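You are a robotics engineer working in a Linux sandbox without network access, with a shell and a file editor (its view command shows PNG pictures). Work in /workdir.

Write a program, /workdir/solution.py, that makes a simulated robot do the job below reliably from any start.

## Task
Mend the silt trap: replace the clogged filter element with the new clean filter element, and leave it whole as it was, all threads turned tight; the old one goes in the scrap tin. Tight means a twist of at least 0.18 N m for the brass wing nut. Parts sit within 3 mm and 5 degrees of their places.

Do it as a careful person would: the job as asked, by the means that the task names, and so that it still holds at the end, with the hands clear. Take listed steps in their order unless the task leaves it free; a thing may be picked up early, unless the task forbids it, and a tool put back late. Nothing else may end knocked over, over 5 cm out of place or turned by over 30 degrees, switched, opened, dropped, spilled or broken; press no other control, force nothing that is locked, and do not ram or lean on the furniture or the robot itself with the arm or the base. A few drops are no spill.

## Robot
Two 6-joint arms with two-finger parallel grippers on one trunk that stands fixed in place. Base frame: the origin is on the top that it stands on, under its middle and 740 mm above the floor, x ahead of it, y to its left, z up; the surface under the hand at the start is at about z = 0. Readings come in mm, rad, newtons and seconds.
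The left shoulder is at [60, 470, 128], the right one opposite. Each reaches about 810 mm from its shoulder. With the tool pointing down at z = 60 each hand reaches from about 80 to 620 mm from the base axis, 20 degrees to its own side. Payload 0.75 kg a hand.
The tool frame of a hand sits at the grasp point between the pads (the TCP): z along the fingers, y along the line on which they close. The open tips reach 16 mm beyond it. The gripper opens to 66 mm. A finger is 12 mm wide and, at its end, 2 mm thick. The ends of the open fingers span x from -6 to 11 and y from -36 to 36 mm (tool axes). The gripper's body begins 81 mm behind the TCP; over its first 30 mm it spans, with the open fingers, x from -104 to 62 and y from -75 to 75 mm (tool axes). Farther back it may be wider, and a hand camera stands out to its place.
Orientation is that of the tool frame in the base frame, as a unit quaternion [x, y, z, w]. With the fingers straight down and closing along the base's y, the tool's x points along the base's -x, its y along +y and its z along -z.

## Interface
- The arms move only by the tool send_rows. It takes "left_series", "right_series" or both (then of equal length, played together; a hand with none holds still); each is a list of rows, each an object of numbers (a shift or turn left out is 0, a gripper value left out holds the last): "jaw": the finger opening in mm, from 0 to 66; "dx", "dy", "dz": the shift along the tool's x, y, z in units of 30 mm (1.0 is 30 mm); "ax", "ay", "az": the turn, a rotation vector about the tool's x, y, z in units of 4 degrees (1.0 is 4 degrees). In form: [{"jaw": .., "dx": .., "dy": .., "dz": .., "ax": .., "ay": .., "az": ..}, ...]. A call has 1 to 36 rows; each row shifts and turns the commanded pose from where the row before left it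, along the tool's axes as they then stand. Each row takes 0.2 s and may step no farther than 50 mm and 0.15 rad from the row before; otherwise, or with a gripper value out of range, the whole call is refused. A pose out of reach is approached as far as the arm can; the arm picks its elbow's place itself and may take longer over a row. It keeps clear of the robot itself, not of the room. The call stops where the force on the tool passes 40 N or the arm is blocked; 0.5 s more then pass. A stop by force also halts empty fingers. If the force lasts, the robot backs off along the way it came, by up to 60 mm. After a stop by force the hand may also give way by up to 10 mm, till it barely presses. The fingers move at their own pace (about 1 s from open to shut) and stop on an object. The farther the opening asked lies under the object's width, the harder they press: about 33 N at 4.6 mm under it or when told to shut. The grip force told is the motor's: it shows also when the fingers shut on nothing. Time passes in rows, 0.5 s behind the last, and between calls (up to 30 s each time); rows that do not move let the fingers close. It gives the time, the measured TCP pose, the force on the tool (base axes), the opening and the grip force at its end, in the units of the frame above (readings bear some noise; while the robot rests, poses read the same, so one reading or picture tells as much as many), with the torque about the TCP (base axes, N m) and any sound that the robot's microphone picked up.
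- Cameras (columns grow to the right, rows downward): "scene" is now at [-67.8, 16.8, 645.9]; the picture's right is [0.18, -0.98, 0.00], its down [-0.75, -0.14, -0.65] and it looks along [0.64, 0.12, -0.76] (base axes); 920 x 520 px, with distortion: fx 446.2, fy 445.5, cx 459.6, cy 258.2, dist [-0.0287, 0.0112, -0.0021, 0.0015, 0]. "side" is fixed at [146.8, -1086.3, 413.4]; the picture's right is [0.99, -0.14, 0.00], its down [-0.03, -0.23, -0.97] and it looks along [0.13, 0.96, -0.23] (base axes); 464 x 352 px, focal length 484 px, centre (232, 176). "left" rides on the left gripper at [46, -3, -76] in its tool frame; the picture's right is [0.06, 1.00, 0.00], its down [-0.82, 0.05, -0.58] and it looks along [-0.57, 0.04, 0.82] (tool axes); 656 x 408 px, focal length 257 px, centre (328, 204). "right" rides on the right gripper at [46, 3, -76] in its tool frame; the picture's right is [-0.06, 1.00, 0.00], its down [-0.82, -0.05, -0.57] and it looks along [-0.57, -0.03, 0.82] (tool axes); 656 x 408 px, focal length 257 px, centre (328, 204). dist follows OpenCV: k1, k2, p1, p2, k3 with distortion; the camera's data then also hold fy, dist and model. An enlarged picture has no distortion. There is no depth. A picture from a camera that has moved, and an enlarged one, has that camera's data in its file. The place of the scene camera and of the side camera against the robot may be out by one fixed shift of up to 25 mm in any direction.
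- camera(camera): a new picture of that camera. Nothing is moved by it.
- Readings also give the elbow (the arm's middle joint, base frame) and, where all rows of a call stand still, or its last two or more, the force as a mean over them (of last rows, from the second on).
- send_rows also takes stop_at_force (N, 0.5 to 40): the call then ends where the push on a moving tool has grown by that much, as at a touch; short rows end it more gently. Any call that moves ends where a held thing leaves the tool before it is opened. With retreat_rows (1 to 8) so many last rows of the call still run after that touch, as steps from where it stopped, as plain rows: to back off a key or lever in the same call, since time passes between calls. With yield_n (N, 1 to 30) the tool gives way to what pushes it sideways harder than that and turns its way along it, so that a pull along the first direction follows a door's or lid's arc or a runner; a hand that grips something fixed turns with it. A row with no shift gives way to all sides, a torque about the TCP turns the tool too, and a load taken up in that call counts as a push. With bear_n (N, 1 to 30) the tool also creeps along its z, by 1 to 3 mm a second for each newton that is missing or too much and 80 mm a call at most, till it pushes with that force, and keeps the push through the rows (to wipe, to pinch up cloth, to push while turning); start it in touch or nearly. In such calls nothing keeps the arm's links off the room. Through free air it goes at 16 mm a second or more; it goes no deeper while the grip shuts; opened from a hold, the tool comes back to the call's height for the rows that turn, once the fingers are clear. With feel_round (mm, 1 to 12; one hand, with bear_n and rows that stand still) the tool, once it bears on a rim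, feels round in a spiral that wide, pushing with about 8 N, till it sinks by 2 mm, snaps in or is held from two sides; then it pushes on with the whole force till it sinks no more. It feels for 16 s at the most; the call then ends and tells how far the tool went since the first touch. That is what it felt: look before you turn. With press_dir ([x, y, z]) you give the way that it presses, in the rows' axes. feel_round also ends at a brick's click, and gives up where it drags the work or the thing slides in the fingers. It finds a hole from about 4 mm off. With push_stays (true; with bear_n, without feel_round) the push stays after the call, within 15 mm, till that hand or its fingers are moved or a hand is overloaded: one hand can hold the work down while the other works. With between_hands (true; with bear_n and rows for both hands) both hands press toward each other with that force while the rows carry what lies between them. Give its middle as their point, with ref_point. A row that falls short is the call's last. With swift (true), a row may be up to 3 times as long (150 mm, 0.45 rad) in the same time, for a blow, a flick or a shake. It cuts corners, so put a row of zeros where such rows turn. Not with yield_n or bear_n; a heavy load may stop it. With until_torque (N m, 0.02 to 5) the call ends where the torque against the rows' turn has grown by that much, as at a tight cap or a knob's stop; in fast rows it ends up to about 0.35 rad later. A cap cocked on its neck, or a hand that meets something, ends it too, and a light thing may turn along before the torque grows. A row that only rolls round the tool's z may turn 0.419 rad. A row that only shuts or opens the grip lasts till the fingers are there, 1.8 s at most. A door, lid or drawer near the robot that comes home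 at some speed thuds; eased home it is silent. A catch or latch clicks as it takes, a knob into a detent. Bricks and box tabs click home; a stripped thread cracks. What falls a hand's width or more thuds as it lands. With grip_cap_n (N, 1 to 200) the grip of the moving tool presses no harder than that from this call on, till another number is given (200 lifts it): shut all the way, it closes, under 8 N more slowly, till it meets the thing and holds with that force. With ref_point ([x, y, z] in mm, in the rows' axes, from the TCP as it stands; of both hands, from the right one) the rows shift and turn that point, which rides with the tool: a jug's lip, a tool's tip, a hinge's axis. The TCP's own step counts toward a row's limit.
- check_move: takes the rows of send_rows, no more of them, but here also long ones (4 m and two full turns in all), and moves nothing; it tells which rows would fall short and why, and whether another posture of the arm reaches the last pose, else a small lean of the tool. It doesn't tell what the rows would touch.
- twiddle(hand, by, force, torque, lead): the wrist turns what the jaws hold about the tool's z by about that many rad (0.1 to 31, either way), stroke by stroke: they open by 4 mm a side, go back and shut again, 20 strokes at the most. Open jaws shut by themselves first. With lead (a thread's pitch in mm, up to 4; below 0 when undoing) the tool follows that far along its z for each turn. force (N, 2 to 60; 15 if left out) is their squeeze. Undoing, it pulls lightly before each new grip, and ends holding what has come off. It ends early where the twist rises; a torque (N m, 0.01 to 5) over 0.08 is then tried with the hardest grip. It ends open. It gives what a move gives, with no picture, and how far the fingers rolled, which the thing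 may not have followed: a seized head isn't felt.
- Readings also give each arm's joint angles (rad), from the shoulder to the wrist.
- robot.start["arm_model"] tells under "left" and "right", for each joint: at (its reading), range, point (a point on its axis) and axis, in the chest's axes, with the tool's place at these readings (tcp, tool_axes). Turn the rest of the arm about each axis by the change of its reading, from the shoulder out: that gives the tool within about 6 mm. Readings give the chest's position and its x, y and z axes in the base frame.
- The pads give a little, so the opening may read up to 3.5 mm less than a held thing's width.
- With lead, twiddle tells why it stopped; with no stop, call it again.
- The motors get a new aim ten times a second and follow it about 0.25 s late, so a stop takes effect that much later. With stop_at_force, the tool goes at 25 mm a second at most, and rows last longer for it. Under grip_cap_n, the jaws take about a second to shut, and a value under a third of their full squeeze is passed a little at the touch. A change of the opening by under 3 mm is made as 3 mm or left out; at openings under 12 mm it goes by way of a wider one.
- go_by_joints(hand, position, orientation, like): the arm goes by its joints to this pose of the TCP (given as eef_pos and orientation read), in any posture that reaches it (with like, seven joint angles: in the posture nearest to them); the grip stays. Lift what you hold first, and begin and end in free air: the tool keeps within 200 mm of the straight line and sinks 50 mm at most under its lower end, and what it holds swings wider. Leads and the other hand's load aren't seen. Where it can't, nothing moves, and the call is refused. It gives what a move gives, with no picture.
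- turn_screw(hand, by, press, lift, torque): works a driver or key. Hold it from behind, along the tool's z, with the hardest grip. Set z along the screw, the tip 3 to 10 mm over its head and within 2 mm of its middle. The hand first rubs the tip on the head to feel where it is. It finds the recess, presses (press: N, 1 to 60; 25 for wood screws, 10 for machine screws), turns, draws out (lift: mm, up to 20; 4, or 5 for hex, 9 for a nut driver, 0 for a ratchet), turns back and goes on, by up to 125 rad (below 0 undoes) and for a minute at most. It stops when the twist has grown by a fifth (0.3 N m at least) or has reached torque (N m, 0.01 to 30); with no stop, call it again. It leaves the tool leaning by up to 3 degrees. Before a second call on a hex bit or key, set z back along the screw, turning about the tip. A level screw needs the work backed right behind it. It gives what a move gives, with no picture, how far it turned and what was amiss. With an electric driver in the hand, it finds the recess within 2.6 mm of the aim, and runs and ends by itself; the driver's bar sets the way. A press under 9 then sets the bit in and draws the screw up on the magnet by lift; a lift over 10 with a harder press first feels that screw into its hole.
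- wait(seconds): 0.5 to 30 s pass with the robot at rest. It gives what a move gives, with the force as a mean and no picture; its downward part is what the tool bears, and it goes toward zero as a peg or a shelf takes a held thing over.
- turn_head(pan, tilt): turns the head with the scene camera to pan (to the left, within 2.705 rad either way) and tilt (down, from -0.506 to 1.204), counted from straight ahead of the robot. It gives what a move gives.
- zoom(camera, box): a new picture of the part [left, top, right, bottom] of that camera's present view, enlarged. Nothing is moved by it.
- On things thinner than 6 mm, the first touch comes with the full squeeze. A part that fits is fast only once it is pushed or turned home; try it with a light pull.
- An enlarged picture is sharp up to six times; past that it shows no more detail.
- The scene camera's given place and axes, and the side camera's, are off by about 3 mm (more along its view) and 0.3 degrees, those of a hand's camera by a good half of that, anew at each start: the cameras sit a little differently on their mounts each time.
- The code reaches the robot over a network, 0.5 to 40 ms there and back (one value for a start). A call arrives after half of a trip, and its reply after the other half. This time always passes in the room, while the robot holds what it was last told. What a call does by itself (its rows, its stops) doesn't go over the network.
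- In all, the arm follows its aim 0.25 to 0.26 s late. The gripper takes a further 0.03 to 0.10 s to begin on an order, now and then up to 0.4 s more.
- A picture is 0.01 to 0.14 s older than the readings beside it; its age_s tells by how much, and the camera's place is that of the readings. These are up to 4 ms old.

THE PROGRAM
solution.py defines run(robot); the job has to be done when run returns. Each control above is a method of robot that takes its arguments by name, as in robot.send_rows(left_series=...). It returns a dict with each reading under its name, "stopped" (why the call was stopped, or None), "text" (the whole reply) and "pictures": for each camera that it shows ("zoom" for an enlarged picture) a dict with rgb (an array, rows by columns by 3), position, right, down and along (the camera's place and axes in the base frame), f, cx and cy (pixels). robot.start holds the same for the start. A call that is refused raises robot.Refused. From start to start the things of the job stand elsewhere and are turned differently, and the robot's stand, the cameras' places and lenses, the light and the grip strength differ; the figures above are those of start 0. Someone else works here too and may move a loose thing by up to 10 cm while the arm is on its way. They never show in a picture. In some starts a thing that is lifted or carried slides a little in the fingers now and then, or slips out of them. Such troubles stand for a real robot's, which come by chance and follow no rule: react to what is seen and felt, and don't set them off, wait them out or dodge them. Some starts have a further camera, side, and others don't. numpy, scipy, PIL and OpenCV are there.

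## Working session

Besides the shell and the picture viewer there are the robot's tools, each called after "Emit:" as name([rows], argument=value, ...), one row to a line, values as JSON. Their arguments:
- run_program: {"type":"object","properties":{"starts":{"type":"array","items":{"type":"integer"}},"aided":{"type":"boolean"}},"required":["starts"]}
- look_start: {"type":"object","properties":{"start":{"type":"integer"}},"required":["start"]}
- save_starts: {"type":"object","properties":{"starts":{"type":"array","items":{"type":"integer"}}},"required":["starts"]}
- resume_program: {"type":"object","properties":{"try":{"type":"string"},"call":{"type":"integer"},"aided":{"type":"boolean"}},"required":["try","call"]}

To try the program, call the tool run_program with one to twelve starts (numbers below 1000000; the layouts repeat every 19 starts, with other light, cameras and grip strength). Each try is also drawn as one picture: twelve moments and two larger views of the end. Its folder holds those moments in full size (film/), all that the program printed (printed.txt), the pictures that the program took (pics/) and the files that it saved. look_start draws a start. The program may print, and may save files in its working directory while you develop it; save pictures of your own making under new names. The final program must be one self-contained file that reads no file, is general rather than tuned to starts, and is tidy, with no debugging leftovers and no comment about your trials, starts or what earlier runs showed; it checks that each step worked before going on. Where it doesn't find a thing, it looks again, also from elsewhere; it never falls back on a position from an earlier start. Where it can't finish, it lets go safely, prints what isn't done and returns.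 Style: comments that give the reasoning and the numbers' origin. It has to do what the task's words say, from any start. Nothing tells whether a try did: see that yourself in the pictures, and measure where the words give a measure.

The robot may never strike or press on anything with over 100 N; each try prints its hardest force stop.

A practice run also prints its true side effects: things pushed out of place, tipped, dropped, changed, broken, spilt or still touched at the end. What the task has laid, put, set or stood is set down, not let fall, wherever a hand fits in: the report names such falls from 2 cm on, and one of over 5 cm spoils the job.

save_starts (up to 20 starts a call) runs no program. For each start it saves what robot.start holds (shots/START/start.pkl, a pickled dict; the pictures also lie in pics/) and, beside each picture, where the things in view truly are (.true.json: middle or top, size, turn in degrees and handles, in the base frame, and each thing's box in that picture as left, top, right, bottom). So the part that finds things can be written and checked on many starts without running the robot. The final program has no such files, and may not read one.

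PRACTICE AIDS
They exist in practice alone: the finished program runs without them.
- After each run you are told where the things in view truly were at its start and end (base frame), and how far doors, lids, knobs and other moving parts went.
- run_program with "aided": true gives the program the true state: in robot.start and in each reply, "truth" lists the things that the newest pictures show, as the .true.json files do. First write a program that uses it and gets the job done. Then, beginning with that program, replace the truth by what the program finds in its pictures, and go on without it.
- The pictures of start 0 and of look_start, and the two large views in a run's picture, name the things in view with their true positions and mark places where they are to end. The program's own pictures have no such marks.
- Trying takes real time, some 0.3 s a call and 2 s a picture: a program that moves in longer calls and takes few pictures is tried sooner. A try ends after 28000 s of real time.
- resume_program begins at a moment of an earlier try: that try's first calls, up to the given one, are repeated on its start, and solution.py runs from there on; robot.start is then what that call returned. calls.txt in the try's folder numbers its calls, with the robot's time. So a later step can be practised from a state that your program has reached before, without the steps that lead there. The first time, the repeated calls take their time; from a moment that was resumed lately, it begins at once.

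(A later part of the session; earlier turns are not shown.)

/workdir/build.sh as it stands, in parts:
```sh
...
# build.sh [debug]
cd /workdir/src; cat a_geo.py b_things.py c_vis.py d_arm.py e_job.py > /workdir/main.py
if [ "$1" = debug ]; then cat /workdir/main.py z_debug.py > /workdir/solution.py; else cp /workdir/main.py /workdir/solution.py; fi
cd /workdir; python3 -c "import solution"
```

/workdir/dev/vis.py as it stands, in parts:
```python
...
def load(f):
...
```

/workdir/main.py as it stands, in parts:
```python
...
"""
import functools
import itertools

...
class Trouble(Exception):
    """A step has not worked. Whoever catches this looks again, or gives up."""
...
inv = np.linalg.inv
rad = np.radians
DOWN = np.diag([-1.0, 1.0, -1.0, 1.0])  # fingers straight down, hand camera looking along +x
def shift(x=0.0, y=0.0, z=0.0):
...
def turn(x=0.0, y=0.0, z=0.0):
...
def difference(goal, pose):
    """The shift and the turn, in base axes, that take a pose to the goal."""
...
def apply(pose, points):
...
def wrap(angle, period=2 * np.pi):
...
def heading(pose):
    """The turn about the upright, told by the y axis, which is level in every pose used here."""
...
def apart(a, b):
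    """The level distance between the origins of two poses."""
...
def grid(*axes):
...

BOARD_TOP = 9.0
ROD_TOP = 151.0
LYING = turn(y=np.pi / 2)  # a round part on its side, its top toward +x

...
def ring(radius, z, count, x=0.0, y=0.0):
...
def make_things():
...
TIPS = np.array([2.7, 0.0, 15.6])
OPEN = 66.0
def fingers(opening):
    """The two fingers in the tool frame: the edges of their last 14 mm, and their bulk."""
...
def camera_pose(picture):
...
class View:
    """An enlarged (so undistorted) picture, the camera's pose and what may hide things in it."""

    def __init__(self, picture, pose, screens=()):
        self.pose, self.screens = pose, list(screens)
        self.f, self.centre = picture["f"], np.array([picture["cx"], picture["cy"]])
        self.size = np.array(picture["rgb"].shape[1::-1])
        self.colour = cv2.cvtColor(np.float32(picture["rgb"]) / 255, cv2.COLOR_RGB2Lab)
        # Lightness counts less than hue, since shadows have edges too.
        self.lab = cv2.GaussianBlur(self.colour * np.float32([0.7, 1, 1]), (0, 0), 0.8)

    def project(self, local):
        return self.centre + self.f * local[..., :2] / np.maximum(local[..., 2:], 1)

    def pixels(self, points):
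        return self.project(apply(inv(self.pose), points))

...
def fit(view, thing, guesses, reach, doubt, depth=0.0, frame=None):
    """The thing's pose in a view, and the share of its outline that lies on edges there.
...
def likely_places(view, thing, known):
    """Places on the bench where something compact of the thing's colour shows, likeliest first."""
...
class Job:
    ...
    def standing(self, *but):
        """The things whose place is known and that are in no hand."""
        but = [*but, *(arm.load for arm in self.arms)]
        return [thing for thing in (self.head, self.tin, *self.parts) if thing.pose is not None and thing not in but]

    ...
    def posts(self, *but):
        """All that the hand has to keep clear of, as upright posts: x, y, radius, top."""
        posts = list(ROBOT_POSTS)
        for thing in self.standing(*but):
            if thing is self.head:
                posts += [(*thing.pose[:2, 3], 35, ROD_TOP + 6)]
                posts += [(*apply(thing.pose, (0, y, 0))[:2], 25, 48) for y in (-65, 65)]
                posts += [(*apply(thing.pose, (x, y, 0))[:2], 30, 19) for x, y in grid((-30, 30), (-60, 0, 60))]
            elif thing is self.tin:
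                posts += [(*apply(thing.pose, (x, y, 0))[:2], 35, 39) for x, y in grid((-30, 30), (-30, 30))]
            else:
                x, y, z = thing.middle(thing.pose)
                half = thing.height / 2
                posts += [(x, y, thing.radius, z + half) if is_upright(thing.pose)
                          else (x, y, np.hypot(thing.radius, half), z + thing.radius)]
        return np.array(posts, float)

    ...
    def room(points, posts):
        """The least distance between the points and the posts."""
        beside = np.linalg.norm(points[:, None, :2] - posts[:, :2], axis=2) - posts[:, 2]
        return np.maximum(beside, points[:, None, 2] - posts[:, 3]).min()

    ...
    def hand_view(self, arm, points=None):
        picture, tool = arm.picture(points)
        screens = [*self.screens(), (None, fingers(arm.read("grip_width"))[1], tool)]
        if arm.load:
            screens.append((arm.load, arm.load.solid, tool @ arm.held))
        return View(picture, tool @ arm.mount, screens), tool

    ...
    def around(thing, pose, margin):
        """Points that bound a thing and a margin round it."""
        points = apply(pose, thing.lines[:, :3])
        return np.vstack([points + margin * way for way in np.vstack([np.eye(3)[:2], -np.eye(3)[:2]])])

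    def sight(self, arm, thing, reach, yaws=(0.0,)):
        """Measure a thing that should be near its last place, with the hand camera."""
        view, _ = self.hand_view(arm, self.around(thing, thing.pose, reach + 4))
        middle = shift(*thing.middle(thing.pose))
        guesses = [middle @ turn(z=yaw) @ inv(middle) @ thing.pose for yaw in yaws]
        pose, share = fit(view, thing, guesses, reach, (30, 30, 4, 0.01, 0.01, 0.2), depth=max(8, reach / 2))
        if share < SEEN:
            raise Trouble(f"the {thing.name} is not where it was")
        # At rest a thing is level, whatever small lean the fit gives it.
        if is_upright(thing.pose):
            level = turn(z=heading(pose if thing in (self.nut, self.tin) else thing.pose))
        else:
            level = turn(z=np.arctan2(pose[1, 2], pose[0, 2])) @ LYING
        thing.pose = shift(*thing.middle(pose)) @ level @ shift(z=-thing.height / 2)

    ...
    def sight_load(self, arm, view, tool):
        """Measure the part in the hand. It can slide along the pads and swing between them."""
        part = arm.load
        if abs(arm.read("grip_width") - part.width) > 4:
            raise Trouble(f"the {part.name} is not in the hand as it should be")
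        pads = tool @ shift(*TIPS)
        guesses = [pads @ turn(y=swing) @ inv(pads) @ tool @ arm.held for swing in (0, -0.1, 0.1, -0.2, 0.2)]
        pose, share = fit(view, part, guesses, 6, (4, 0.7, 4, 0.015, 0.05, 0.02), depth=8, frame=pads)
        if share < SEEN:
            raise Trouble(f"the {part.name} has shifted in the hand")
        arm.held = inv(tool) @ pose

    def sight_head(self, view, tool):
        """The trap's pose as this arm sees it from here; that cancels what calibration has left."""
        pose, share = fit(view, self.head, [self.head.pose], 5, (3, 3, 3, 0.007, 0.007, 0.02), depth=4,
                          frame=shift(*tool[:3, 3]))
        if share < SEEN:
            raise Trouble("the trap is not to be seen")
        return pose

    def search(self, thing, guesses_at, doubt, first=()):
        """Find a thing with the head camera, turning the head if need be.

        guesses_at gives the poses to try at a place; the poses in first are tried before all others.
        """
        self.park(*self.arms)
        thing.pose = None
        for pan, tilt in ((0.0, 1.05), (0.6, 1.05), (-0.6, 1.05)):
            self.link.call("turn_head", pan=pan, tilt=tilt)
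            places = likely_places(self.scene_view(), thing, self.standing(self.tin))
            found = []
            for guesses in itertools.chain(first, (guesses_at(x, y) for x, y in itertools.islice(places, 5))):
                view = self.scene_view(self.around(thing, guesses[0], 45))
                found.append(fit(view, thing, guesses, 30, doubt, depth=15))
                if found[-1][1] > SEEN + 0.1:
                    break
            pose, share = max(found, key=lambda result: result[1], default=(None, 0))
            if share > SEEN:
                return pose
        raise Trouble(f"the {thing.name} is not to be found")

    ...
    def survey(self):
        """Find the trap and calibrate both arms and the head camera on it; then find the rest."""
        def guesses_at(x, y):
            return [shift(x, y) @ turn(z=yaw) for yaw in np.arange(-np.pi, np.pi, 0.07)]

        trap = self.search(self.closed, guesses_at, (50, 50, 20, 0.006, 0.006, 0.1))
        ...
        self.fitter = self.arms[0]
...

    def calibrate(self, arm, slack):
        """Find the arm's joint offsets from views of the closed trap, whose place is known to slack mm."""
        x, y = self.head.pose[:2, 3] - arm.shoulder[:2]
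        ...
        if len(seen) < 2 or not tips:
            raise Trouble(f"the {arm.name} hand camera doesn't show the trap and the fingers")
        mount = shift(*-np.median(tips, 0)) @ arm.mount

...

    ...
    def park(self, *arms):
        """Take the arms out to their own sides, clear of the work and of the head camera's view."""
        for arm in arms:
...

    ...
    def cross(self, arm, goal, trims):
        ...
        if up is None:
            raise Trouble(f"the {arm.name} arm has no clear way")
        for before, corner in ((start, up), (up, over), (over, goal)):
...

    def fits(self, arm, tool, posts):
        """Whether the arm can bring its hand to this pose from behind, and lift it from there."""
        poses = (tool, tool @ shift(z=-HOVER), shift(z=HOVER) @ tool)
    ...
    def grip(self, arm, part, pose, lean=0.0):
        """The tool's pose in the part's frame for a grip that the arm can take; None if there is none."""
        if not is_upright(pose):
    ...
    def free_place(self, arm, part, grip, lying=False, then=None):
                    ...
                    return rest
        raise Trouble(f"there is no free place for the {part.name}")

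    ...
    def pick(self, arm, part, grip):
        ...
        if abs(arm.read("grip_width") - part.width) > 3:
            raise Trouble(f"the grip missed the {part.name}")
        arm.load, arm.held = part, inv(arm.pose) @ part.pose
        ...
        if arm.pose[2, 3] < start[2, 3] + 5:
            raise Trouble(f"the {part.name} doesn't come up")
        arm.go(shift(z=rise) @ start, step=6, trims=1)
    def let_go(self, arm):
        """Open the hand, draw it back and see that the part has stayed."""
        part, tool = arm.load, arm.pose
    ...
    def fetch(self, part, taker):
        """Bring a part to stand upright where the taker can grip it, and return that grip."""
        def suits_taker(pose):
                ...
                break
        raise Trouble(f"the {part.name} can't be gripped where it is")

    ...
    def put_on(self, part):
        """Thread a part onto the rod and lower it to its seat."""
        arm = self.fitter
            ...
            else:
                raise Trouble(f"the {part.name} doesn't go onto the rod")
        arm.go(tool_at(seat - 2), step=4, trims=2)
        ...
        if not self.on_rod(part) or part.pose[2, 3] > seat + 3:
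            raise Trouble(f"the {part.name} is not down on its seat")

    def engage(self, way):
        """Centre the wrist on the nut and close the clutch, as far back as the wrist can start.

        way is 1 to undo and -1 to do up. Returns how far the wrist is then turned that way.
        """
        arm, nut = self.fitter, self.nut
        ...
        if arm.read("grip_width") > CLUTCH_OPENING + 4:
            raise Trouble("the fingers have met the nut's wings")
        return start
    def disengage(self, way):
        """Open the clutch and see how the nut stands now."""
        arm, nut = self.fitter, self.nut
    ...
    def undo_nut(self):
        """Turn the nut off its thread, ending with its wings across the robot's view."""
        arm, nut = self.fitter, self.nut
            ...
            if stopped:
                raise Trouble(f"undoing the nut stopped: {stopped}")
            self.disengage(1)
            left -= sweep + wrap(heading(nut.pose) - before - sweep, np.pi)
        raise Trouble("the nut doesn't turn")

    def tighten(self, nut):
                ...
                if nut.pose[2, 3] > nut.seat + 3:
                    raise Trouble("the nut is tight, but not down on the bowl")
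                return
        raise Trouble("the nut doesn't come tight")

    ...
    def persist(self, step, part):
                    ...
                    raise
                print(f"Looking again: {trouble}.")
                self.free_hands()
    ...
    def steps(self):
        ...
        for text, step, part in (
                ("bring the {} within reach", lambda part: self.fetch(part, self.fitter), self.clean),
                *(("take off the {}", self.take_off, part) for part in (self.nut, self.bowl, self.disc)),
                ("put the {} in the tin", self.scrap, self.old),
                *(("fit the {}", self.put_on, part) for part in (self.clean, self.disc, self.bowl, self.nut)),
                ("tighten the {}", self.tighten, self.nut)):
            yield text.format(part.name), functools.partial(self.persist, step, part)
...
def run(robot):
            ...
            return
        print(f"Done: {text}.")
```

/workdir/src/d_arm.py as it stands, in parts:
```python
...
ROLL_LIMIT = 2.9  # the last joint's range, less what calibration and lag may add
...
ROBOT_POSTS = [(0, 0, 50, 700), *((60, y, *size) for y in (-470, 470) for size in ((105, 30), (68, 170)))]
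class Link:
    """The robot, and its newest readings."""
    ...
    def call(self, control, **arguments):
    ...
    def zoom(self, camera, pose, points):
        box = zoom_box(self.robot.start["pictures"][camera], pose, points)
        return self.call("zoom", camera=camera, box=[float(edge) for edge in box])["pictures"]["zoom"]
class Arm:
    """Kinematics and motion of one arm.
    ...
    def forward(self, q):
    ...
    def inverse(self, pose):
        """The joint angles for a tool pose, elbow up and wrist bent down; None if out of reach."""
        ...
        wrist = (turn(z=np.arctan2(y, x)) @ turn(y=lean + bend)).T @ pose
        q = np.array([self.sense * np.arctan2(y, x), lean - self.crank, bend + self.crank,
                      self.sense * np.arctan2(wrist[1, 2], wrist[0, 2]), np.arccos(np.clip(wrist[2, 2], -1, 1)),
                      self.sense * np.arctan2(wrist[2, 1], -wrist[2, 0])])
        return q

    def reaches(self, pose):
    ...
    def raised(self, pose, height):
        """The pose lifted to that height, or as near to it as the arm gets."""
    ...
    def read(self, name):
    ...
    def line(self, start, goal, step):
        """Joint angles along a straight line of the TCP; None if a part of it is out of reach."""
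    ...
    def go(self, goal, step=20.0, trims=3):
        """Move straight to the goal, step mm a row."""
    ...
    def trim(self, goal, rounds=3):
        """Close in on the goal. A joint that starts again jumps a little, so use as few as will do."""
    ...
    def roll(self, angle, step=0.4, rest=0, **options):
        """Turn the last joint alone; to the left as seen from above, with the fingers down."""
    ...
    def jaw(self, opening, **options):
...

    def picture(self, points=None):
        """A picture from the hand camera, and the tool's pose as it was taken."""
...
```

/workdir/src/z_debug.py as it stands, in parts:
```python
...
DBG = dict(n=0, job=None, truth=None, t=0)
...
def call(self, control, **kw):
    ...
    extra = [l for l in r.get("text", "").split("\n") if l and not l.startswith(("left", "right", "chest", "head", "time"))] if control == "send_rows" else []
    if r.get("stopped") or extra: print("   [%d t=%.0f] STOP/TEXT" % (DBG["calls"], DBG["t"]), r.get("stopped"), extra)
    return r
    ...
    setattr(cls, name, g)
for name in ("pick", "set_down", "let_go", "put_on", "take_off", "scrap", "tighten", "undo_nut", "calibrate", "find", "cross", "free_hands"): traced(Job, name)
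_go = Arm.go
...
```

```bash
cd /workdir && cp -r src src_v1 && python3 - <<'EOF'
from dev.ed import sub
sub('a_geo.py', "import functools\n", "import contextlib\nimport functools\n")
sub('b_things.py', """BOARD_TOP = 9.0
ROD_TOP = 151.0
""", """BOARD_TOP, TIN_FLOOR, PLATE_TOP, ROD_TOP = 9.0, 13.0, 17.0, 151.0
""")
sub('c_vis.py', '''    """An enlarged (so undistorted) picture, the camera's pose and what may hide things in it."""

    def __init__(self, picture, pose, screens=()):
        self.pose, self.screens = pose, list(screens)
''', '''    """An enlarged (so undistorted) picture, the camera's pose and what may hide things in it.

    For a hand camera, tool is the pose of its hand as the picture was taken.
    """

    def __init__(self, picture, pose, screens=(), tool=None):
        self.pose, self.screens, self.tool = pose, list(screens), tool
''')
sub('d_arm.py', """        q = np.array([self.sense * np.arctan2(y, x), lean - self.crank, bend + self.crank,
                      self.sense * np.arctan2(wrist[1, 2], wrist[0, 2]), np.arccos(np.clip(wrist[2, 2], -1, 1)),
                      self.sense * np.arctan2(wrist[2, 1], -wrist[2, 0])])
        return q
""", """        return np.array([self.sense * np.arctan2(y, x), lean - self.crank, bend + self.crank,
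                         self.sense * np.arctan2(wrist[1, 2], wrist[0, 2]), np.arccos(np.clip(wrist[2, 2], -1, 1)),
                         self.sense * np.arctan2(wrist[2, 1], -wrist[2, 0])])
""")
EOF
cat > src/e_job.py <<'EOF'
# ---------------------------------------------------------------------------- the job

SEEN = 0.5  # share of an outline on edges from which a thing counts as seen; chance gives up to 0.45
HOVER = 55.0  # from this far back the open fingers clear any part, and the camera sees it well
CLEAR = 25.0  # room kept on the way: the arm may sag by 16 mm in a fast move
LIFT = 30.0  # a part is lifted and lowered slowly over this height
SQUEEZE = 25.0  # N: holds the heaviest part and dents none
PINCH = DOWN @ shift(*-TIPS)  # the tool's pose with the fingertips at the origin
# A lying part is stood up with the hand leaning 50 degrees, camera down, and so 40 degrees the
# other way afterwards: in both poses the gripper's body then stays 30 mm over the bench.
STAND_UP_LEAN = rad(50)
# The outside of the hand in the tool frame, from the robot's description: open fingers, body,
# camera and wrist.
FINGERS = np.array([(TIPS[0] + x * (5 + 0.2 * back), y * (35 + 0.5 * back), TIPS[2] - back)
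                    for x, y, back in grid((-1, 1), (-1, 1), (0, 20, 40, 60))])
BODY = np.vstack([grid(np.linspace(-104, 62, 8), np.linspace(-75, 75, 7), (-81, -111)),
                  grid((46, 70), (-25, 25), (-70,)), ring(45, -200, 8)[:, :3]])
HAND = np.vstack([FINGERS, BODY])

# The nut is turned with the half-open fingers between its wings, like a dog clutch: a pinch on
# the wing tips slips at 0.3 N m. The hub is 17 mm wide and the wings span 44 mm.
CLUTCH_OPENING, CLUTCH_FREE = 27.0, 58.0
CLUTCH_HEIGHT = 138.0  # of the fingertips: 7 mm over the bowl, within the wings over all the thread
CLUTCH_PLAY = rad(47.5)  # from square to the wings until a finger meets them
THREAD = 6  # mm, and so turns at a pitch of 1 mm
TIGHT = 0.36  # N m: twice what is asked, as the wrist's friction blurs the reading


def is_upright(pose):
    return pose[2, 2] > 0.9


class Job:
    def __init__(self, robot):
        self.link = Link(robot)
        self.arms = [Arm(self.link, "left"), Arm(self.link, "right")]
        things = make_things()
        self.board, self.head, self.closed, self.tin = (things[n] for n in ("board", "head", "closed", "tin"))
        self.parts = [things[n] for n in ("nut", "bowl", "disc", "old", "clean")]
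        self.nut, self.bowl, self.disc, self.old, self.clean = self.parts
        self.fitter = None  # the arm that works on the trap
        self.scene_pose = camera_pose(robot.start["pictures"]["scene"])
        self.scene_error = np.eye(4)  # from where the head camera is said to be to where it is
        self.wound = (2 * THREAD + 1) * np.pi  # how far the nut has to turn, at most, to come off
        self.tight = False

    # ------------------------------------------------------------ what stands where

    def standing(self, *but):
        """The things whose place is known and that are in no hand."""
        but = [*but, *(arm.load for arm in self.arms)]
        return [thing for thing in (self.head, self.tin, *self.parts) if thing.pose is not None and thing not in but]

    def on_rod(self, pose):
        return is_upright(pose) and apart(pose, self.head.pose) < 10

    def seat(self, part):
        """The height to which a part slides down the rod."""
        return part.seat + (THREAD if part is self.nut else 0)

    def is_seated(self, part):
        return self.on_rod(part.pose) and part.pose[2, 3] < self.seat(part) + 3

    def in_tin(self, part):
        return self.ground(part.middle(part.pose)) == TIN_FLOOR

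    def ground(self, points):
        """The height of what is under each point: table, board, the tin's floor or the trap's plate."""
        height = np.zeros(np.shape(points)[:-1])
        for thing, top in ((self.board, BOARD_TOP), (self.tin, TIN_FLOOR), (self.head, PLATE_TOP)):
            if thing.pose is not None:
                inside = abs(apply(inv(thing.pose), points)[..., :2]) < thing.lines[:, :2].max(0)
                height = np.where(inside.all(-1), top, height)
        return height

    def resting(self, thing, x, y, yaw, lying=False):
        """The pose of a thing at rest on the bench, with its middle over x, y."""
        ground = self.ground((x, y, 0))
        if lying:
            return shift(x, y, ground + thing.radius) @ turn(z=yaw) @ LYING @ shift(z=-thing.height / 2)
        return shift(x, y, ground) @ turn(z=yaw)

    def posts(self, *but):
        """All that the hand has to keep clear of, as upright posts: x, y, radius, top."""
        posts = list(ROBOT_POSTS)
        for thing in self.standing(*but):
            if thing is self.head:
                posts += [(*thing.pose[:2, 3], 35, ROD_TOP + 6)]
                posts += [(*apply(thing.pose, (0, y, 0))[:2], 25, 48) for y in (-65, 65)]
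                posts += [(*apply(thing.pose, (x, y, 0))[:2], 30, 19) for x, y in grid((-30, 30), (-60, 0, 60))]
            elif thing is self.tin:
                posts += [(*apply(thing.pose, (x, y, 0))[:2], 35, 39) for x, y in grid((-30, 30), (-30, 30))]
            else:
                x, y, z = thing.middle(thing.pose)
                half = thing.height / 2
                posts += [(x, y, thing.radius, z + half) if is_upright(thing.pose)
                          else (x, y, np.hypot(thing.radius, half), z + thing.radius)]
        return np.array(posts, float)

    @staticmethod
    def room(points, posts):
        """The least distance between the points and the posts."""
        beside = np.linalg.norm(points[:, None, :2] - posts[:, :2], axis=2) - posts[:, 2]
        return np.maximum(beside, points[:, None, 2] - posts[:, 3]).min()

    # ------------------------------------------------------------ looking

    def view(self, arm, points=None):
        """A view of the points from an arm's camera, or from the head's if arm is None."""
        screens = [(thing, thing.solid, thing.pose) for thing in self.standing()]
        if arm is None:
            picture = self.link.zoom("scene", self.scene_error @ self.scene_pose, points)
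            self.scene_pose = camera_pose(picture)
            return View(picture, self.scene_error @ self.scene_pose, screens)
        picture, tool = arm.picture(points)
        screens.append((None, fingers(arm.read("grip_width"))[1], tool))
        if arm.load:
            screens.append((arm.load, arm.load.solid, tool @ arm.held))
        return View(picture, tool @ arm.mount, screens, tool)

    @staticmethod
    def around(thing, pose, margin):
        """Points that bound a thing and a margin round it."""
        points = apply(pose, thing.lines[:, :3])
        return np.vstack([points + margin * way for way in np.vstack([np.eye(3)[:2], -np.eye(3)[:2]])])

    def turned(self, thing, pose, span):
        """The pose in each turn about the upright, within span either way, that makes a difference."""
        if is_upright(pose) and thing not in (self.nut, self.tin):
            return [pose]
        middle = shift(*thing.middle(pose))
        return [middle @ turn(z=yaw) @ inv(middle) @ pose for yaw in np.linspace(-span, span, 2 * int(span / 0.1) + 1)]

    def sight(self, arm, thing, reach, span):
        """Measure a thing that should be within reach and span of its last pose."""
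        view = self.view(arm, self.around(thing, thing.pose, reach + 4))
        guesses = self.turned(thing, thing.pose, span)
        pose, share = fit(view, thing, guesses, reach, (30, 30, 4, 0.01, 0.01, 0.2), depth=max(8, reach / 2))
        if share < SEEN:
            raise Trouble(f"the {thing.name} is not where it was")
        # At rest a thing is level, whatever small lean the fit gives it.
        if is_upright(thing.pose):
            level = turn(z=heading(pose if thing in (self.nut, self.tin) else thing.pose))
        else:
            level = turn(z=np.arctan2(pose[1, 2], pose[0, 2])) @ LYING
        thing.pose = shift(*thing.middle(pose)) @ level @ shift(z=-thing.height / 2)

    def sight_load(self, arm, view=None):
        """Measure the part in the hand, and tell whether it was seen.

        It can slide along the pads and swing between them.
        """
        part = arm.load
        if not arm.holds(part):
            raise Trouble(f"the {part.name} has left the hand")
        view = view or self.view(arm, self.around(part, arm.pose @ arm.held, 12))
        pads = view.tool @ shift(*TIPS)
        guesses = [pads @ turn(y=swing) @ inv(pads) @ view.tool @ arm.held for swing in np.arange(-0.3, 0.31, 0.1)]
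        pose, share = fit(view, part, guesses, 10, (4, 0.7, 4, 0.015, 0.05, 0.02), depth=10, frame=pads)
        if share > SEEN:
            arm.held = inv(view.tool) @ pose
        return share > SEEN

    def sight_head(self, view):
        """The trap's pose as this arm sees it from here; that cancels what calibration has left."""
        pose, share = fit(view, self.head, [self.head.pose], 5, (3, 3, 3, 0.007, 0.007, 0.02), depth=4,
                          frame=shift(*view.tool[:3, 3]))
        if share < SEEN:
            raise Trouble("the trap is not to be seen")
        return pose

    def outlooks(self):
        """Take up one outlook on the bench after another, and yield whose camera has it."""
        self.park(*self.arms)
        for pan in (0.0, 0.6, -0.6):
            self.link.call("turn_head", pan=pan, tilt=1.05)
            yield None
        for arm in self.arms:  # what the trap hides from the head shows from the sides
            side = np.sign(arm.shoulder[1])
            self.travel(arm, shift(380, 260 * side, 250) @ turn(z=-side * np.pi / 2) @ DOWN, trims=0)
            yield arm

    def search(self, thing, trials):
        """The pose of a thing that may be anywhere.

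        trials turns likely places into what to try: guesses, their reach and their doubt.
        """
        others = [part.middle(part.pose) for part in self.parts if part in self.standing()]
        masked = self.standing(self.tin if thing is self.old else None)
        for arm in self.outlooks():
            best, best_share = None, SEEN
            for guesses, reach, doubt in trials(itertools.islice(likely_places(self.view(arm), thing, masked), 5)):
                view = self.view(arm, self.around(thing, guesses[0], 15 + reach))
                pose, share = fit(view, thing, guesses, reach, doubt, depth=reach / 2)
                # The two elements have one shape: the one must not be taken for the other.
                if share > best_share and all(np.linalg.norm(thing.middle(pose) - other) > 8 for other in others):
                    best, best_share = pose, share
                if best_share > SEEN + 0.1:
                    break
            if best is not None:
                return best
        raise Trouble(f"the {thing.name} is not to be found")

    def find(self, thing):
        """Find a loose thing: back on the rod, near its last place or anywhere, upright or lying."""
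        def trials(places):
            if last is not None and thing is not self.tin:
                heights = np.arange(thing.seat, ROD_TOP, 5)
                poses = [pose for z in heights for pose in self.turned(thing, self.head.pose @ shift(z=z), np.pi / 2)]
                yield poses, 3, (1, 1, 10, 0.005, 0.005, 0.2)
                places = itertools.chain([thing.middle(last)[:2]], places)
            for x, y in places:
                poses = self.turned(thing, self.resting(thing, x, y, 0), np.pi / (4 if thing is self.tin else 2))
                if thing not in (self.tin, self.nut):
                    poses += self.turned(thing, self.resting(thing, x, y, np.pi, lying=True), np.pi / 2)
                yield poses, 30, (50, 50, 1, 0.005, 0.005, 0.2)

        last, thing.pose = thing.pose, None
        try:
            thing.pose = self.search(thing, trials)
        except Trouble:
            thing.pose = last
            raise

    def look_round(self):
        """See with the head camera that the loose things are where they were, and find any that isn't."""
        for thing in (self.tin, *self.parts):
            covered = thing in (self.disc, self.old, self.clean) and self.on_rod(thing.pose) and self.on_rod(self.bowl.pose)
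            if not covered:
                view = self.view(next(self.outlooks()), self.around(thing, thing.pose, 12))
                if fit(view, thing, self.turned(thing, thing.pose, 0.1), 4, (3, 3, 3, 0.01, 0.01, 0.1))[1] < SEEN:
                    self.find(thing)

    # ------------------------------------------------------------ getting ready

    def survey(self):
        """Find the trap and calibrate both arms and the head camera on it; then find the rest."""
        def trials(places):
            for x, y in places:
                poses = [shift(x, y) @ turn(z=yaw) for yaw in np.arange(-np.pi, np.pi, 0.07)]
                yield poses, 30, (50, 50, 20, 0.006, 0.006, 0.1)

        trap = self.search(self.closed, trials)
        self.head.pose = shift(*trap[:2, 3]) @ turn(z=heading(trap))
        self.arms.sort(key=lambda arm: apart(shift(*arm.shoulder), trap))
        self.fitter = self.arms[0]
        self.calibrate(self.fitter, slack=40)
        self.calibrate(self.arms[1], slack=2)
        self.scene_error = shift(*(self.head.pose - trap)[:3, 3])
        for part in (self.old, self.disc, self.bowl, self.nut):
            part.pose = self.head.pose @ shift(z=part.seat)
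        guesses = [self.head.pose @ turn(z=yaw) for yaw in np.arange(-0.1, 0.11, 0.02)]
        for arm in self.outlooks():
            pose, share = fit(self.view(arm), self.board, guesses, 120, (200, 200, 2, 0.005, 0.005, 0.1), depth=60)
            if share > SEEN:
                self.board.pose = pose
                break
        else:
            raise Trouble("the trap's board is not to be found")
        self.find(self.tin)
        self.find(self.clean)

    def calibrate(self, arm, slack):
        """Find the arm's joint offsets from views of the closed trap, whose place is known to slack mm."""
        x, y = self.head.pose[:2, 3] - arm.shoulder[:2]
        seen, tips, expected = [], [], self.head.pose
        for aside in rad([0, -45, 45, -20, 20]):
            station = shift(*expected[:2, 3], 215) @ turn(z=np.arctan2(y, x) + aside) @ shift(x=-115) @ DOWN
            if len(seen) == 3 or not arm.reaches(station):
                continue
            self.travel(arm, station, trims=0)
            picture, tool = arm.picture()
            hand, bulk = fingers(arm.read("grip_width"))
            pose, share = fit(View(picture, tool @ arm.mount), hand, [tool], 6, (5, 5, 5, 1e-5, 1e-5, 1e-5), depth=8, frame=tool)
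            if share > SEEN:
                tips.append((inv(tool) @ pose)[:3, 3])
            view = View(picture, tool @ arm.mount, [(None, bulk, tool)])
            guesses = [expected @ turn(z=yaw) for yaw in rad(np.arange(-12, 13, 2))]
            pose, share = fit(view, self.closed, guesses, 60, (50, 50, 50, 0.1, 0.1, 0.2), depth=40)
            if share > SEEN:
                seen.append((arm.inverse(tool), inv(pose) @ view.pose))
                expected = shift(*pose[:2, 3]) @ turn(z=heading(self.head.pose))
        if len(seen) < 2 or not tips:
            raise Trouble(f"the {arm.name} hand camera doesn't show the trap and the fingers")
        mount = shift(*-np.median(tips, 0)) @ arm.mount

        def trap(values):
            return shift(*values[9:11]) @ self.head.pose @ turn(z=values[11])

        def residuals(values):
            # Play and sag leave about 0.7 mm and 0.2 degrees at the camera. The joints are off by
            # more the nearer they are to the hand, and the camera's axes by 0.2 degrees.
            cameras = [difference(arm.forward(q + values[:6]) @ mount @ turn(*values[6:9]), trap(values) @ camera)
                       / np.repeat([0.7, rad(0.2)], 3) for q, camera in seen]
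            return np.r_[np.ravel(cameras), values / np.r_[rad([0.8, 0.6, 0.7, 1.5, 2, 4, 0.2, 0.2, 0.2]), slack, slack, slack / 400]]

        values = least_squares(residuals, np.zeros(12), x_scale="jac").x
        arm.offset, arm.aim = arm.offset + values[:6], arm.aim + values[:6]
        arm.mount = mount @ turn(*values[6:9])
        if arm is self.fitter:
            self.head.pose = trap(values)

    # ------------------------------------------------------------ moving about

    def park(self, *arms):
        """Take the arms out to their own sides, clear of the work and of the head camera's view."""
        for arm in arms:
            place = shift(290, 0.95 * arm.shoulder[1], 250) @ DOWN
            if apart(arm.pose, place) > 40 or arm.pose[2, 3] < 230:
                self.cross(arm, place, trims=0)

    def travel(self, arm, goal, trims=2):
        self.park(*(other for other in self.arms if other is not arm))
        self.cross(arm, goal, trims)

    def route(self, arm, start, goal, part, held):
        """The corners of a way up, over and down, no higher than it takes; None if there is none."""
        posts, corners, most = self.posts(part), None, 5.0
        cloud = np.vstack([HAND, apply(held, part.lines[::4, :3])]) if part else HAND
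        for height in np.arange(max(start[2, 3], goal[2, 3]), 320, 15):
            up, over = arm.raised(start, height), arm.raised(goal, height)
            path = arm.line(up, over, 20)
            if path:
                points = np.vstack([apply(pose, cloud) for pose in (up, *map(arm.forward, path))])
                room = min(self.room(points, posts), points[:, 2].min() - BOARD_TOP)
                if room > most + 1:
                    corners, most = (start, up, over, goal), room
                if room > CLEAR:
                    break
        return corners

    def cross(self, arm, goal, trims):
        corners = self.route(arm, arm.pose, goal, arm.load, arm.held)
        if corners is None:
            raise Trouble(f"the {arm.name} arm has no clear way")
        for before, corner in zip(corners, corners[1:]):
            if abs(before - corner).max() > 0.01:
                arm.go(corner, trims=0)
        arm.trim(goal, trims)

    def fits(self, arm, tool, posts):
        """Whether the arm can bring its hand to this pose from behind, and lift it from there."""
        poses = (tool, tool @ shift(z=-HOVER), shift(z=HOVER) @ tool)
        return (all(map(arm.reaches, poses)) and apply(tool, BODY)[:, 2].min() > BOARD_TOP + 10
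                and self.room(np.vstack([apply(pose, HAND) for pose in poses]), posts) > 8)

    def grip(self, arm, part, pose, lean=0.0):
        """The tool's pose in the part's frame for a grip that the arm can take; None if there is none."""
        if not is_upright(pose):
            # The fingertips go 10 mm past the axis, a little nearer the top than the middle.
            ways = (np.pi,) if lean else (0, np.pi)
            grips = [shift(z=0.55 * part.height) @ inv(LYING) @ turn(z=way) @ turn(y=-lean) @ shift(z=-10) @ PINCH for way in ways]
        else:
            ways = (0, np.pi) if part is self.nut else np.arange(12) * np.pi / 6 - heading(pose)
            grips = [shift(z=part.hold) @ turn(z=way) @ PINCH for way in ways]
        stack = [thing for thing in self.standing() if self.on_rod(thing.pose)] if self.on_rod(pose) else []
        grips.sort(key=lambda grip: abs(heading(pose @ grip)))
        posts = self.posts(part, *stack)
        return next((grip for grip in grips if self.fits(arm, pose @ grip, posts)), None)

    def free_place(self, arm, part, grip, lying=False, then=None):
        """A pose near the trap to which the arm can carry the part, and for which then(pose) holds."""
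        posts, start = self.posts(part), shift(z=LIFT) @ part.pose @ grip
        places = grid(np.arange(120, 480, 10), np.arange(-400, 401, 10), [0])
        # Without a further wish the part stays on the arm's own side, since the middle is the
        # only stretch where one arm can leave things for the other.
        if then is None:
            places = places[places[:, 1] * np.sign(arm.shoulder[1]) > 100]
        for place in sorted(places, key=lambda place: np.hypot(*(place[:2] - (150, self.head.pose[1, 3])))):
            if np.ptp(self.ground(place + ring(45, 0, 16)[:, :3])) > 0 or self.room(place[None], posts) < 70:
                continue
            rests = [self.resting(part, *place[:2], yaw, lying) for yaw in np.arange(12) * np.pi / 6 - heading(grip)]
            for rest in sorted(rests, key=lambda rest: abs(heading(rest @ grip))):
                if (self.fits(arm, rest @ grip, posts) and (then is None or then(rest))
                        and self.route(arm, start, shift(z=LIFT) @ rest @ grip, part, inv(grip))):
                    return rest
        raise Trouble(f"there is no free place for the {part.name}")

    # ------------------------------------------------------------ taking and placing

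    def pick(self, arm, part, grip):
        """Look, take the part and lift it clear."""
        back = shift(z=-HOVER)
        arm.jaw(OPEN)
        self.travel(arm, part.pose @ grip @ back, trims=1)
        for reach in (25, 6, 6):
            self.sight(arm, part, reach, reach / 60)
            if np.linalg.norm(difference(part.pose @ grip @ back, arm.pose)[:3]) < 4:
                break
            arm.go(part.pose @ grip @ back, trims=1)
        arm.go(part.pose @ grip, step=6)
        arm.jaw(0, grip_cap_n=SQUEEZE)
        if not arm.holds(part):
            raise Trouble(f"the grip missed the {part.name}")
        arm.load, arm.held = part, inv(arm.pose) @ part.pose
        arm.held[1, 3] = 0  # the pads have centred it
        self.lift(arm)

    def lift(self, arm):
        """Lift the part in the hand off the bench or off the rod, with a light pull at first."""
        part, start = arm.load, arm.pose
        pose = start @ arm.held
        arm.go(shift(z=14) @ start, step=3, trims=1)
        if arm.pose[2, 3] < start[2, 3] + 5:
            arm.go(start, step=3, trims=0)
            arm.load = None
            if part is self.nut:
                self.wound = 4 * np.pi
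            raise Trouble(f"the {part.name} doesn't come up")
        arm.go(shift(z=ROD_TOP + 12 - pose[2, 3] if self.on_rod(pose) else LIFT) @ start, step=6, trims=1)
        self.sight_load(arm)

    def let_go(self, arm):
        """Open the hand, draw it back and see that the part has stayed."""
        part, tool = arm.load, arm.pose
        part.pose, arm.load = tool @ arm.held, None
        arm.jaw(OPEN)
        arm.go(tool @ shift(z=-HOVER), step=8, trims=0)
        self.sight(arm, part, 10, 0.2)

    def set_down(self, arm, rest):
        self.travel(arm, shift(z=LIFT) @ rest @ inv(arm.held), trims=1)
        self.sight_load(arm)
        goal = rest @ inv(arm.held)
        arm.go(shift(z=10) @ goal, step=6, trims=1)
        # The soft joints make 2 mm of overtravel a push of about 1 N.
        arm.go(shift(z=-2) @ goal, step=3, trims=2)
        self.let_go(arm)

    def carry(self, arm, part, grip, **wishes):
        rest = self.free_place(arm, part, grip, **wishes)
        self.pick(arm, part, grip)
        self.set_down(arm, rest)

    def at_hand(self, arm, part, pose):
        return is_upright(pose) and self.grip(arm, part, pose) is not None

    def fetch(self, part, taker):
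        """Bring a part to stand upright where the taker can grip it, and return that grip."""
        for _ in range(4):
            if self.at_hand(taker, part, part.pose):
                return self.grip(taker, part, part.pose)
            lean = 0.0 if is_upright(part.pose) else STAND_UP_LEAN
            arms = sorted(self.arms, key=lambda arm: apart(shift(*arm.shoulder), part.pose))
            for slant, arm in itertools.product((lean, 0.0), arms):
                grip = self.grip(arm, part, part.pose, slant)
                if grip is None:
                    continue
                if slant == lean:
                    self.carry(arm, part, grip, then=lambda pose: self.at_hand(taker, part, pose))
                else:  # no room for the leaning hand: lay the part where there is some
                    self.carry(arm, part, grip, lying=True, then=lambda pose: self.grip(arm, part, pose, lean) is not None)
                break
            else:
                break
        raise Trouble(f"the {part.name} can't be gripped where it is")

    def free_hands(self):
        """Set down whatever is still held, open the hands and raise them."""
        for arm in self.arms:
            with contextlib.suppress(Trouble):
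                if arm.load:
                    part, part.pose = arm.load, arm.pose @ arm.held
                    if arm.holds(part):
                        rest = self.free_place(arm, part, inv(arm.held), lying=not is_upright(part.pose))
                        self.lift(arm)
                        self.set_down(arm, rest)
            arm.load = None
            with contextlib.suppress(Trouble):
                arm.jaw(OPEN)
                arm.go(arm.raised(arm.pose, min(arm.pose[2, 3] + 40, 250)), step=8, trims=0)

    # ------------------------------------------------------------ the steps

    def take_off(self, part):
        if part is self.nut and self.wound > 0.3:
            self.undo_nut()
        self.carry(self.fitter, part, self.fetch(part, self.fitter))

    def scrap(self, part):
        arm = min(self.arms, key=lambda arm: apart(shift(*arm.shoulder), self.tin.pose))
        if arm is not self.fitter and self.on_rod(part.pose):
            self.carry(self.fitter, part, self.fetch(part, self.fitter), then=lambda pose: self.at_hand(arm, part, pose))
        self.pick(arm, part, self.fetch(part, arm))
        yaw = turn(z=-heading(inv(arm.held)))
        self.travel(arm, shift(*self.tin.pose[:2, 3]) @ shift(-40, 0, 110) @ yaw @ inv(arm.held), trims=0)
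        self.sight(arm, self.tin, 30, 0.2)
        self.set_down(arm, shift(*self.tin.pose[:2, 3], TIN_FLOOR) @ yaw)

    def put_on(self, part):
        """Thread a part onto the rod and lower it to its seat."""
        arm, seat = self.fitter, self.seat(part)
        self.pick(arm, part, self.fetch(part, arm))
        head = self.head.pose
        yaw = turn(z=-heading(inv(arm.held)) - heading(head))

        def tool_at(height):
            return head @ shift(z=height) @ yaw @ inv(arm.held)

        self.travel(arm, tool_at(ROD_TOP + 12), trims=0)
        for gate in part.gates:
            for _ in range(5):
                arm.go(tool_at(gate + 7), step=6)
                view = self.view(arm, np.vstack([self.around(part, arm.pose @ arm.held, 8), self.around(self.head, head, 6)]))
                if not self.sight_load(arm, view):
                    raise Trouble(f"the {part.name} has shifted in the hand")
                head = self.sight_head(view)
                if apart(view.tool @ arm.held, head @ shift(z=gate + 7)) > 1.5:
                    continue
                arm.trim(tool_at(gate + 7))
                below = tool_at(max(gate - 12, seat - 2))
                arm.go(below, step=2, trims=2)
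                if arm.pose[2, 3] < below[2, 3] + 6:
                    break
            else:
                raise Trouble(f"the {part.name} doesn't go onto the rod")
        arm.go(tool_at(seat - 2), step=4, trims=2)
        self.let_go(arm)
        if not self.is_seated(part):
            raise Trouble(f"the {part.name} is not down on its seat")

    def engage(self, way):
        """Centre the wrist on the nut and close the clutch, as far back as the wrist can start.

        way is 1 to undo and -1 to do up. Returns how far the wrist is then turned that way.
        """
        arm, nut = self.fitter, self.nut
        arm.trim(shift(*nut.pose[:2, 3], CLUTCH_HEIGHT + TIPS[2]) @ turn(z=heading(arm.pose)) @ DOWN, 2)
        square = way * (arm.rolled + heading(nut.pose) + np.pi / 2 - heading(arm.pose))
        start = (square + ROLL_LIMIT - 0.1) % np.pi - ROLL_LIMIT + 0.1
        arm.roll(way * start - arm.rolled)
        arm.jaw(CLUTCH_OPENING, grip_cap_n=SQUEEZE)
        if arm.read("grip_width") > CLUTCH_OPENING + 4:
            raise Trouble("the fingers have met the nut's wings")
        return start

    def disengage(self, way):
        """Open the clutch and see how the nut stands now."""
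        arm, nut = self.fitter, self.nut
        nut.pose = shift(*nut.pose[:3, 3]) @ turn(z=wrap(heading(arm.pose) + way * (np.pi / 2 - CLUTCH_PLAY), np.pi))
        arm.roll(-way * 0.3)
        arm.jaw(CLUTCH_FREE)
        self.sight(arm, nut, 4, np.pi / 2)

    def approach_nut(self):
        arm, nut = self.fitter, self.nut
        work = shift(z=CLUTCH_HEIGHT + TIPS[2]) @ DOWN
        arm.jaw(CLUTCH_FREE)
        self.travel(arm, shift(*nut.pose[:2, 3], 35) @ work)
        self.sight(arm, nut, 10, np.pi / 2)
        arm.go(shift(*nut.pose[:2, 3]) @ work, step=5)
        self.sight(arm, nut, 4, 0.2)

    def leave_nut(self):
        self.fitter.go(shift(z=40) @ self.fitter.pose, step=6, trims=0)

    def undo_nut(self):
        """Turn the nut off its thread, ending with its wings across the robot's view."""
        arm, nut = self.fitter, self.nut
        self.approach_nut()
        self.wound -= wrap(heading(nut.pose) + self.wound, np.pi)
        for _ in range(20):
            if self.wound < 0.3:
                return self.leave_nut()
            before = heading(nut.pose)
            sweep = min(self.wound, 2.0 - self.engage(1) - CLUTCH_PLAY)
            stopped = arm.roll(CLUTCH_PLAY + sweep, step=0.25)
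            if stopped:
                raise Trouble(f"undoing the nut stopped: {stopped}")
            self.disengage(1)
            self.wound -= sweep + wrap(heading(nut.pose) - before - sweep, np.pi)
        raise Trouble("the nut doesn't turn")

    def tighten(self, nut):
        arm = self.fitter
        self.approach_nut()
        self.wound = (2 * THREAD + 1) * np.pi
        for _ in range(20):
            start = self.engage(-1)
            arm.roll(-0.3, rest=2)
            idle = arm.read("torque")[2]  # the wrist's own friction, felt while the clutch has play
            twist_now = 0.0
            if arm.roll(start + 0.3 - 2.0, step=0.13, until_torque=0.1):
                # The nut has met the bowl. From here the twist grows by about 0.03 N m a step.
                while twist_now < TIGHT and -arm.rolled < ROLL_LIMIT:
                    arm.roll(-0.04, rest=2)
                    twist_now = arm.read("torque")[2] - idle
            self.disengage(-1)
            if twist_now >= TIGHT:
                self.leave_nut()
                if nut.pose[2, 3] > nut.seat + 3:
                    raise Trouble("the nut is tight, but not down on the bowl")
                self.tight = True
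                return
        raise Trouble("the nut doesn't come tight")

    def to_do(self):
        """The steps that are left, going by where the parts are: (text, method, part)."""
        rest = list(itertools.dropwhile(self.is_seated, (self.clean, self.disc, self.bowl, self.nut)))
        steps = []
        if self.clean in rest and not self.at_hand(self.fitter, self.clean, self.clean.pose):
            steps += [("bring the {} within reach", lambda part: self.fetch(part, self.fitter), self.clean)]
        steps += [("take off the {}", self.take_off, part) for part in reversed(rest) if self.on_rod(part.pose)]
        if not self.in_tin(self.old):
            steps += [("put the {} in the tin", self.scrap, self.old)]
        steps += [("fit the {}", self.put_on, part) for part in rest]
        if rest or not self.tight:
            steps += [("tighten the {}", self.tighten, self.nut)]
        return [(text.format(part.name), method, part) for text, method, part in steps]

    def work(self):
        """Do step after step. After any trouble, and at the end, look at everything afresh."""
        for _ in range(12):
            try:
                for _ in range(20):
                    for text, method, part in self.to_do()[:1]:
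                        method(part)
                        print(f"Done: {text}.")
            except Trouble as trouble:
                print(f"Looking again: {trouble}.")
                self.free_hands()
            self.look_round()
            if not self.to_do():
                return self.park(*self.arms)
        raise Trouble("too much has gone wrong")


def run(robot):
    job, surveyed = Job(robot), False
    try:
        job.survey()
        surveyed = True
        job.work()
        print("The trap is mended.")
    except Trouble as trouble:
        job.free_hands()
        left = "; ".join(text for text, _, _ in job.to_do()) if surveyed else "all of the job"
        print(f"Giving up: {trouble}. Not done: {left}.")
EOF
python3 - <<'EOF'
from dev.ed import sub
sub('d_arm.py', '''    def picture(self, points=None):''', '''    def holds(self, part):
        return abs(self.read("grip_width") - part.width) < 4

    def picture(self, points=None):''')
sub('z_debug.py', '"cross", "free_hands")', '"cross", "free_hands", "look_round")')
sub('z_debug.py', 'print("   [%d t=%.0f] STOP/TEXT" % (DBG["calls"], DBG["t"]), r.get("stopped"), extra)', 'print("   [%d t=%.0f] STOP/TEXT" % (DBG["calls"], DBG["t"]), r.get("stopped") or extra, {s: (r[s + "_eef_pos"], r[s + "_grip_width"]) for s in ("left", "right") if s + "_series" in kw})')
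EOF
./build.sh debug; cat > dev/fake.py <<'EOF'
import sys, pickle, numpy as np
sys.path.insert(0, '/workdir')
import main as M
class R:
    class Refused(Exception): pass
    def __init__(s, n=3): s.start = pickle.load(open(f'/workdir/shots/{n}/start.pkl', 'rb'))
def job(ty=30, n=3):
    j = M.Job(R(n))
    j.head.pose = M.shift(285, ty); j.board.pose = M.shift(340, ty + 20); j.tin.pose = M.shift(320, ty - 190, 9)
    for p in (j.old, j.disc, j.bowl, j.nut): p.pose = j.head.pose @ M.shift(z=p.seat)
    j.arms.sort(key=lambda a: M.apart(M.shift(*a.shoulder), j.head.pose)); j.fitter = j.arms[0]
    j.log = []
    def carry(arm, part, grip, **w):
        rest = j.free_place(arm, part, grip, **w)
        park = M.shift(290, 0.95 * arm.shoulder[1], 250) @ M.DOWN
        ok = j.route(arm, park, part.pose @ grip @ M.shift(z=-M.HOVER), None, None) is not None
        part.pose = rest
        ok2 = j.route(arm, rest @ grip @ M.shift(z=-M.HOVER), park, None, None) is not None
        j.log.append((arm.name, part.middle(rest).round().tolist(), round(rest[2, 2]), round(np.degrees(M.heading(rest @ grip))), ok, ok2))
    j.carry = carry
    return j
if __name__ == '__main__':
    import time
    j = job(); j.clean.pose = j.resting(j.clean, 136, 64, np.radians(170), True)
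    t = time.time(); j.fetch(j.clean, j.fitter); print(j.log, time.time() - t)
    print([s[0] for s in j.to_do()])
EOF
python3 dev/fake.py
```

```text
[('left', [240.0, 190.0, 30.0], 0, 0, True, True), ('left', [130.0, 50.0, 29.0], 1, 60, True, True)] 1.7827837467193604
['take off the wing nut', 'take off the bowl', 'take off the pressure disc', 'put the clogged element in the tin', 'fit the clean element', 'fit the pressure disc', 'fit the bowl', 'fit the wing nut', 'tighten the wing nut']
```

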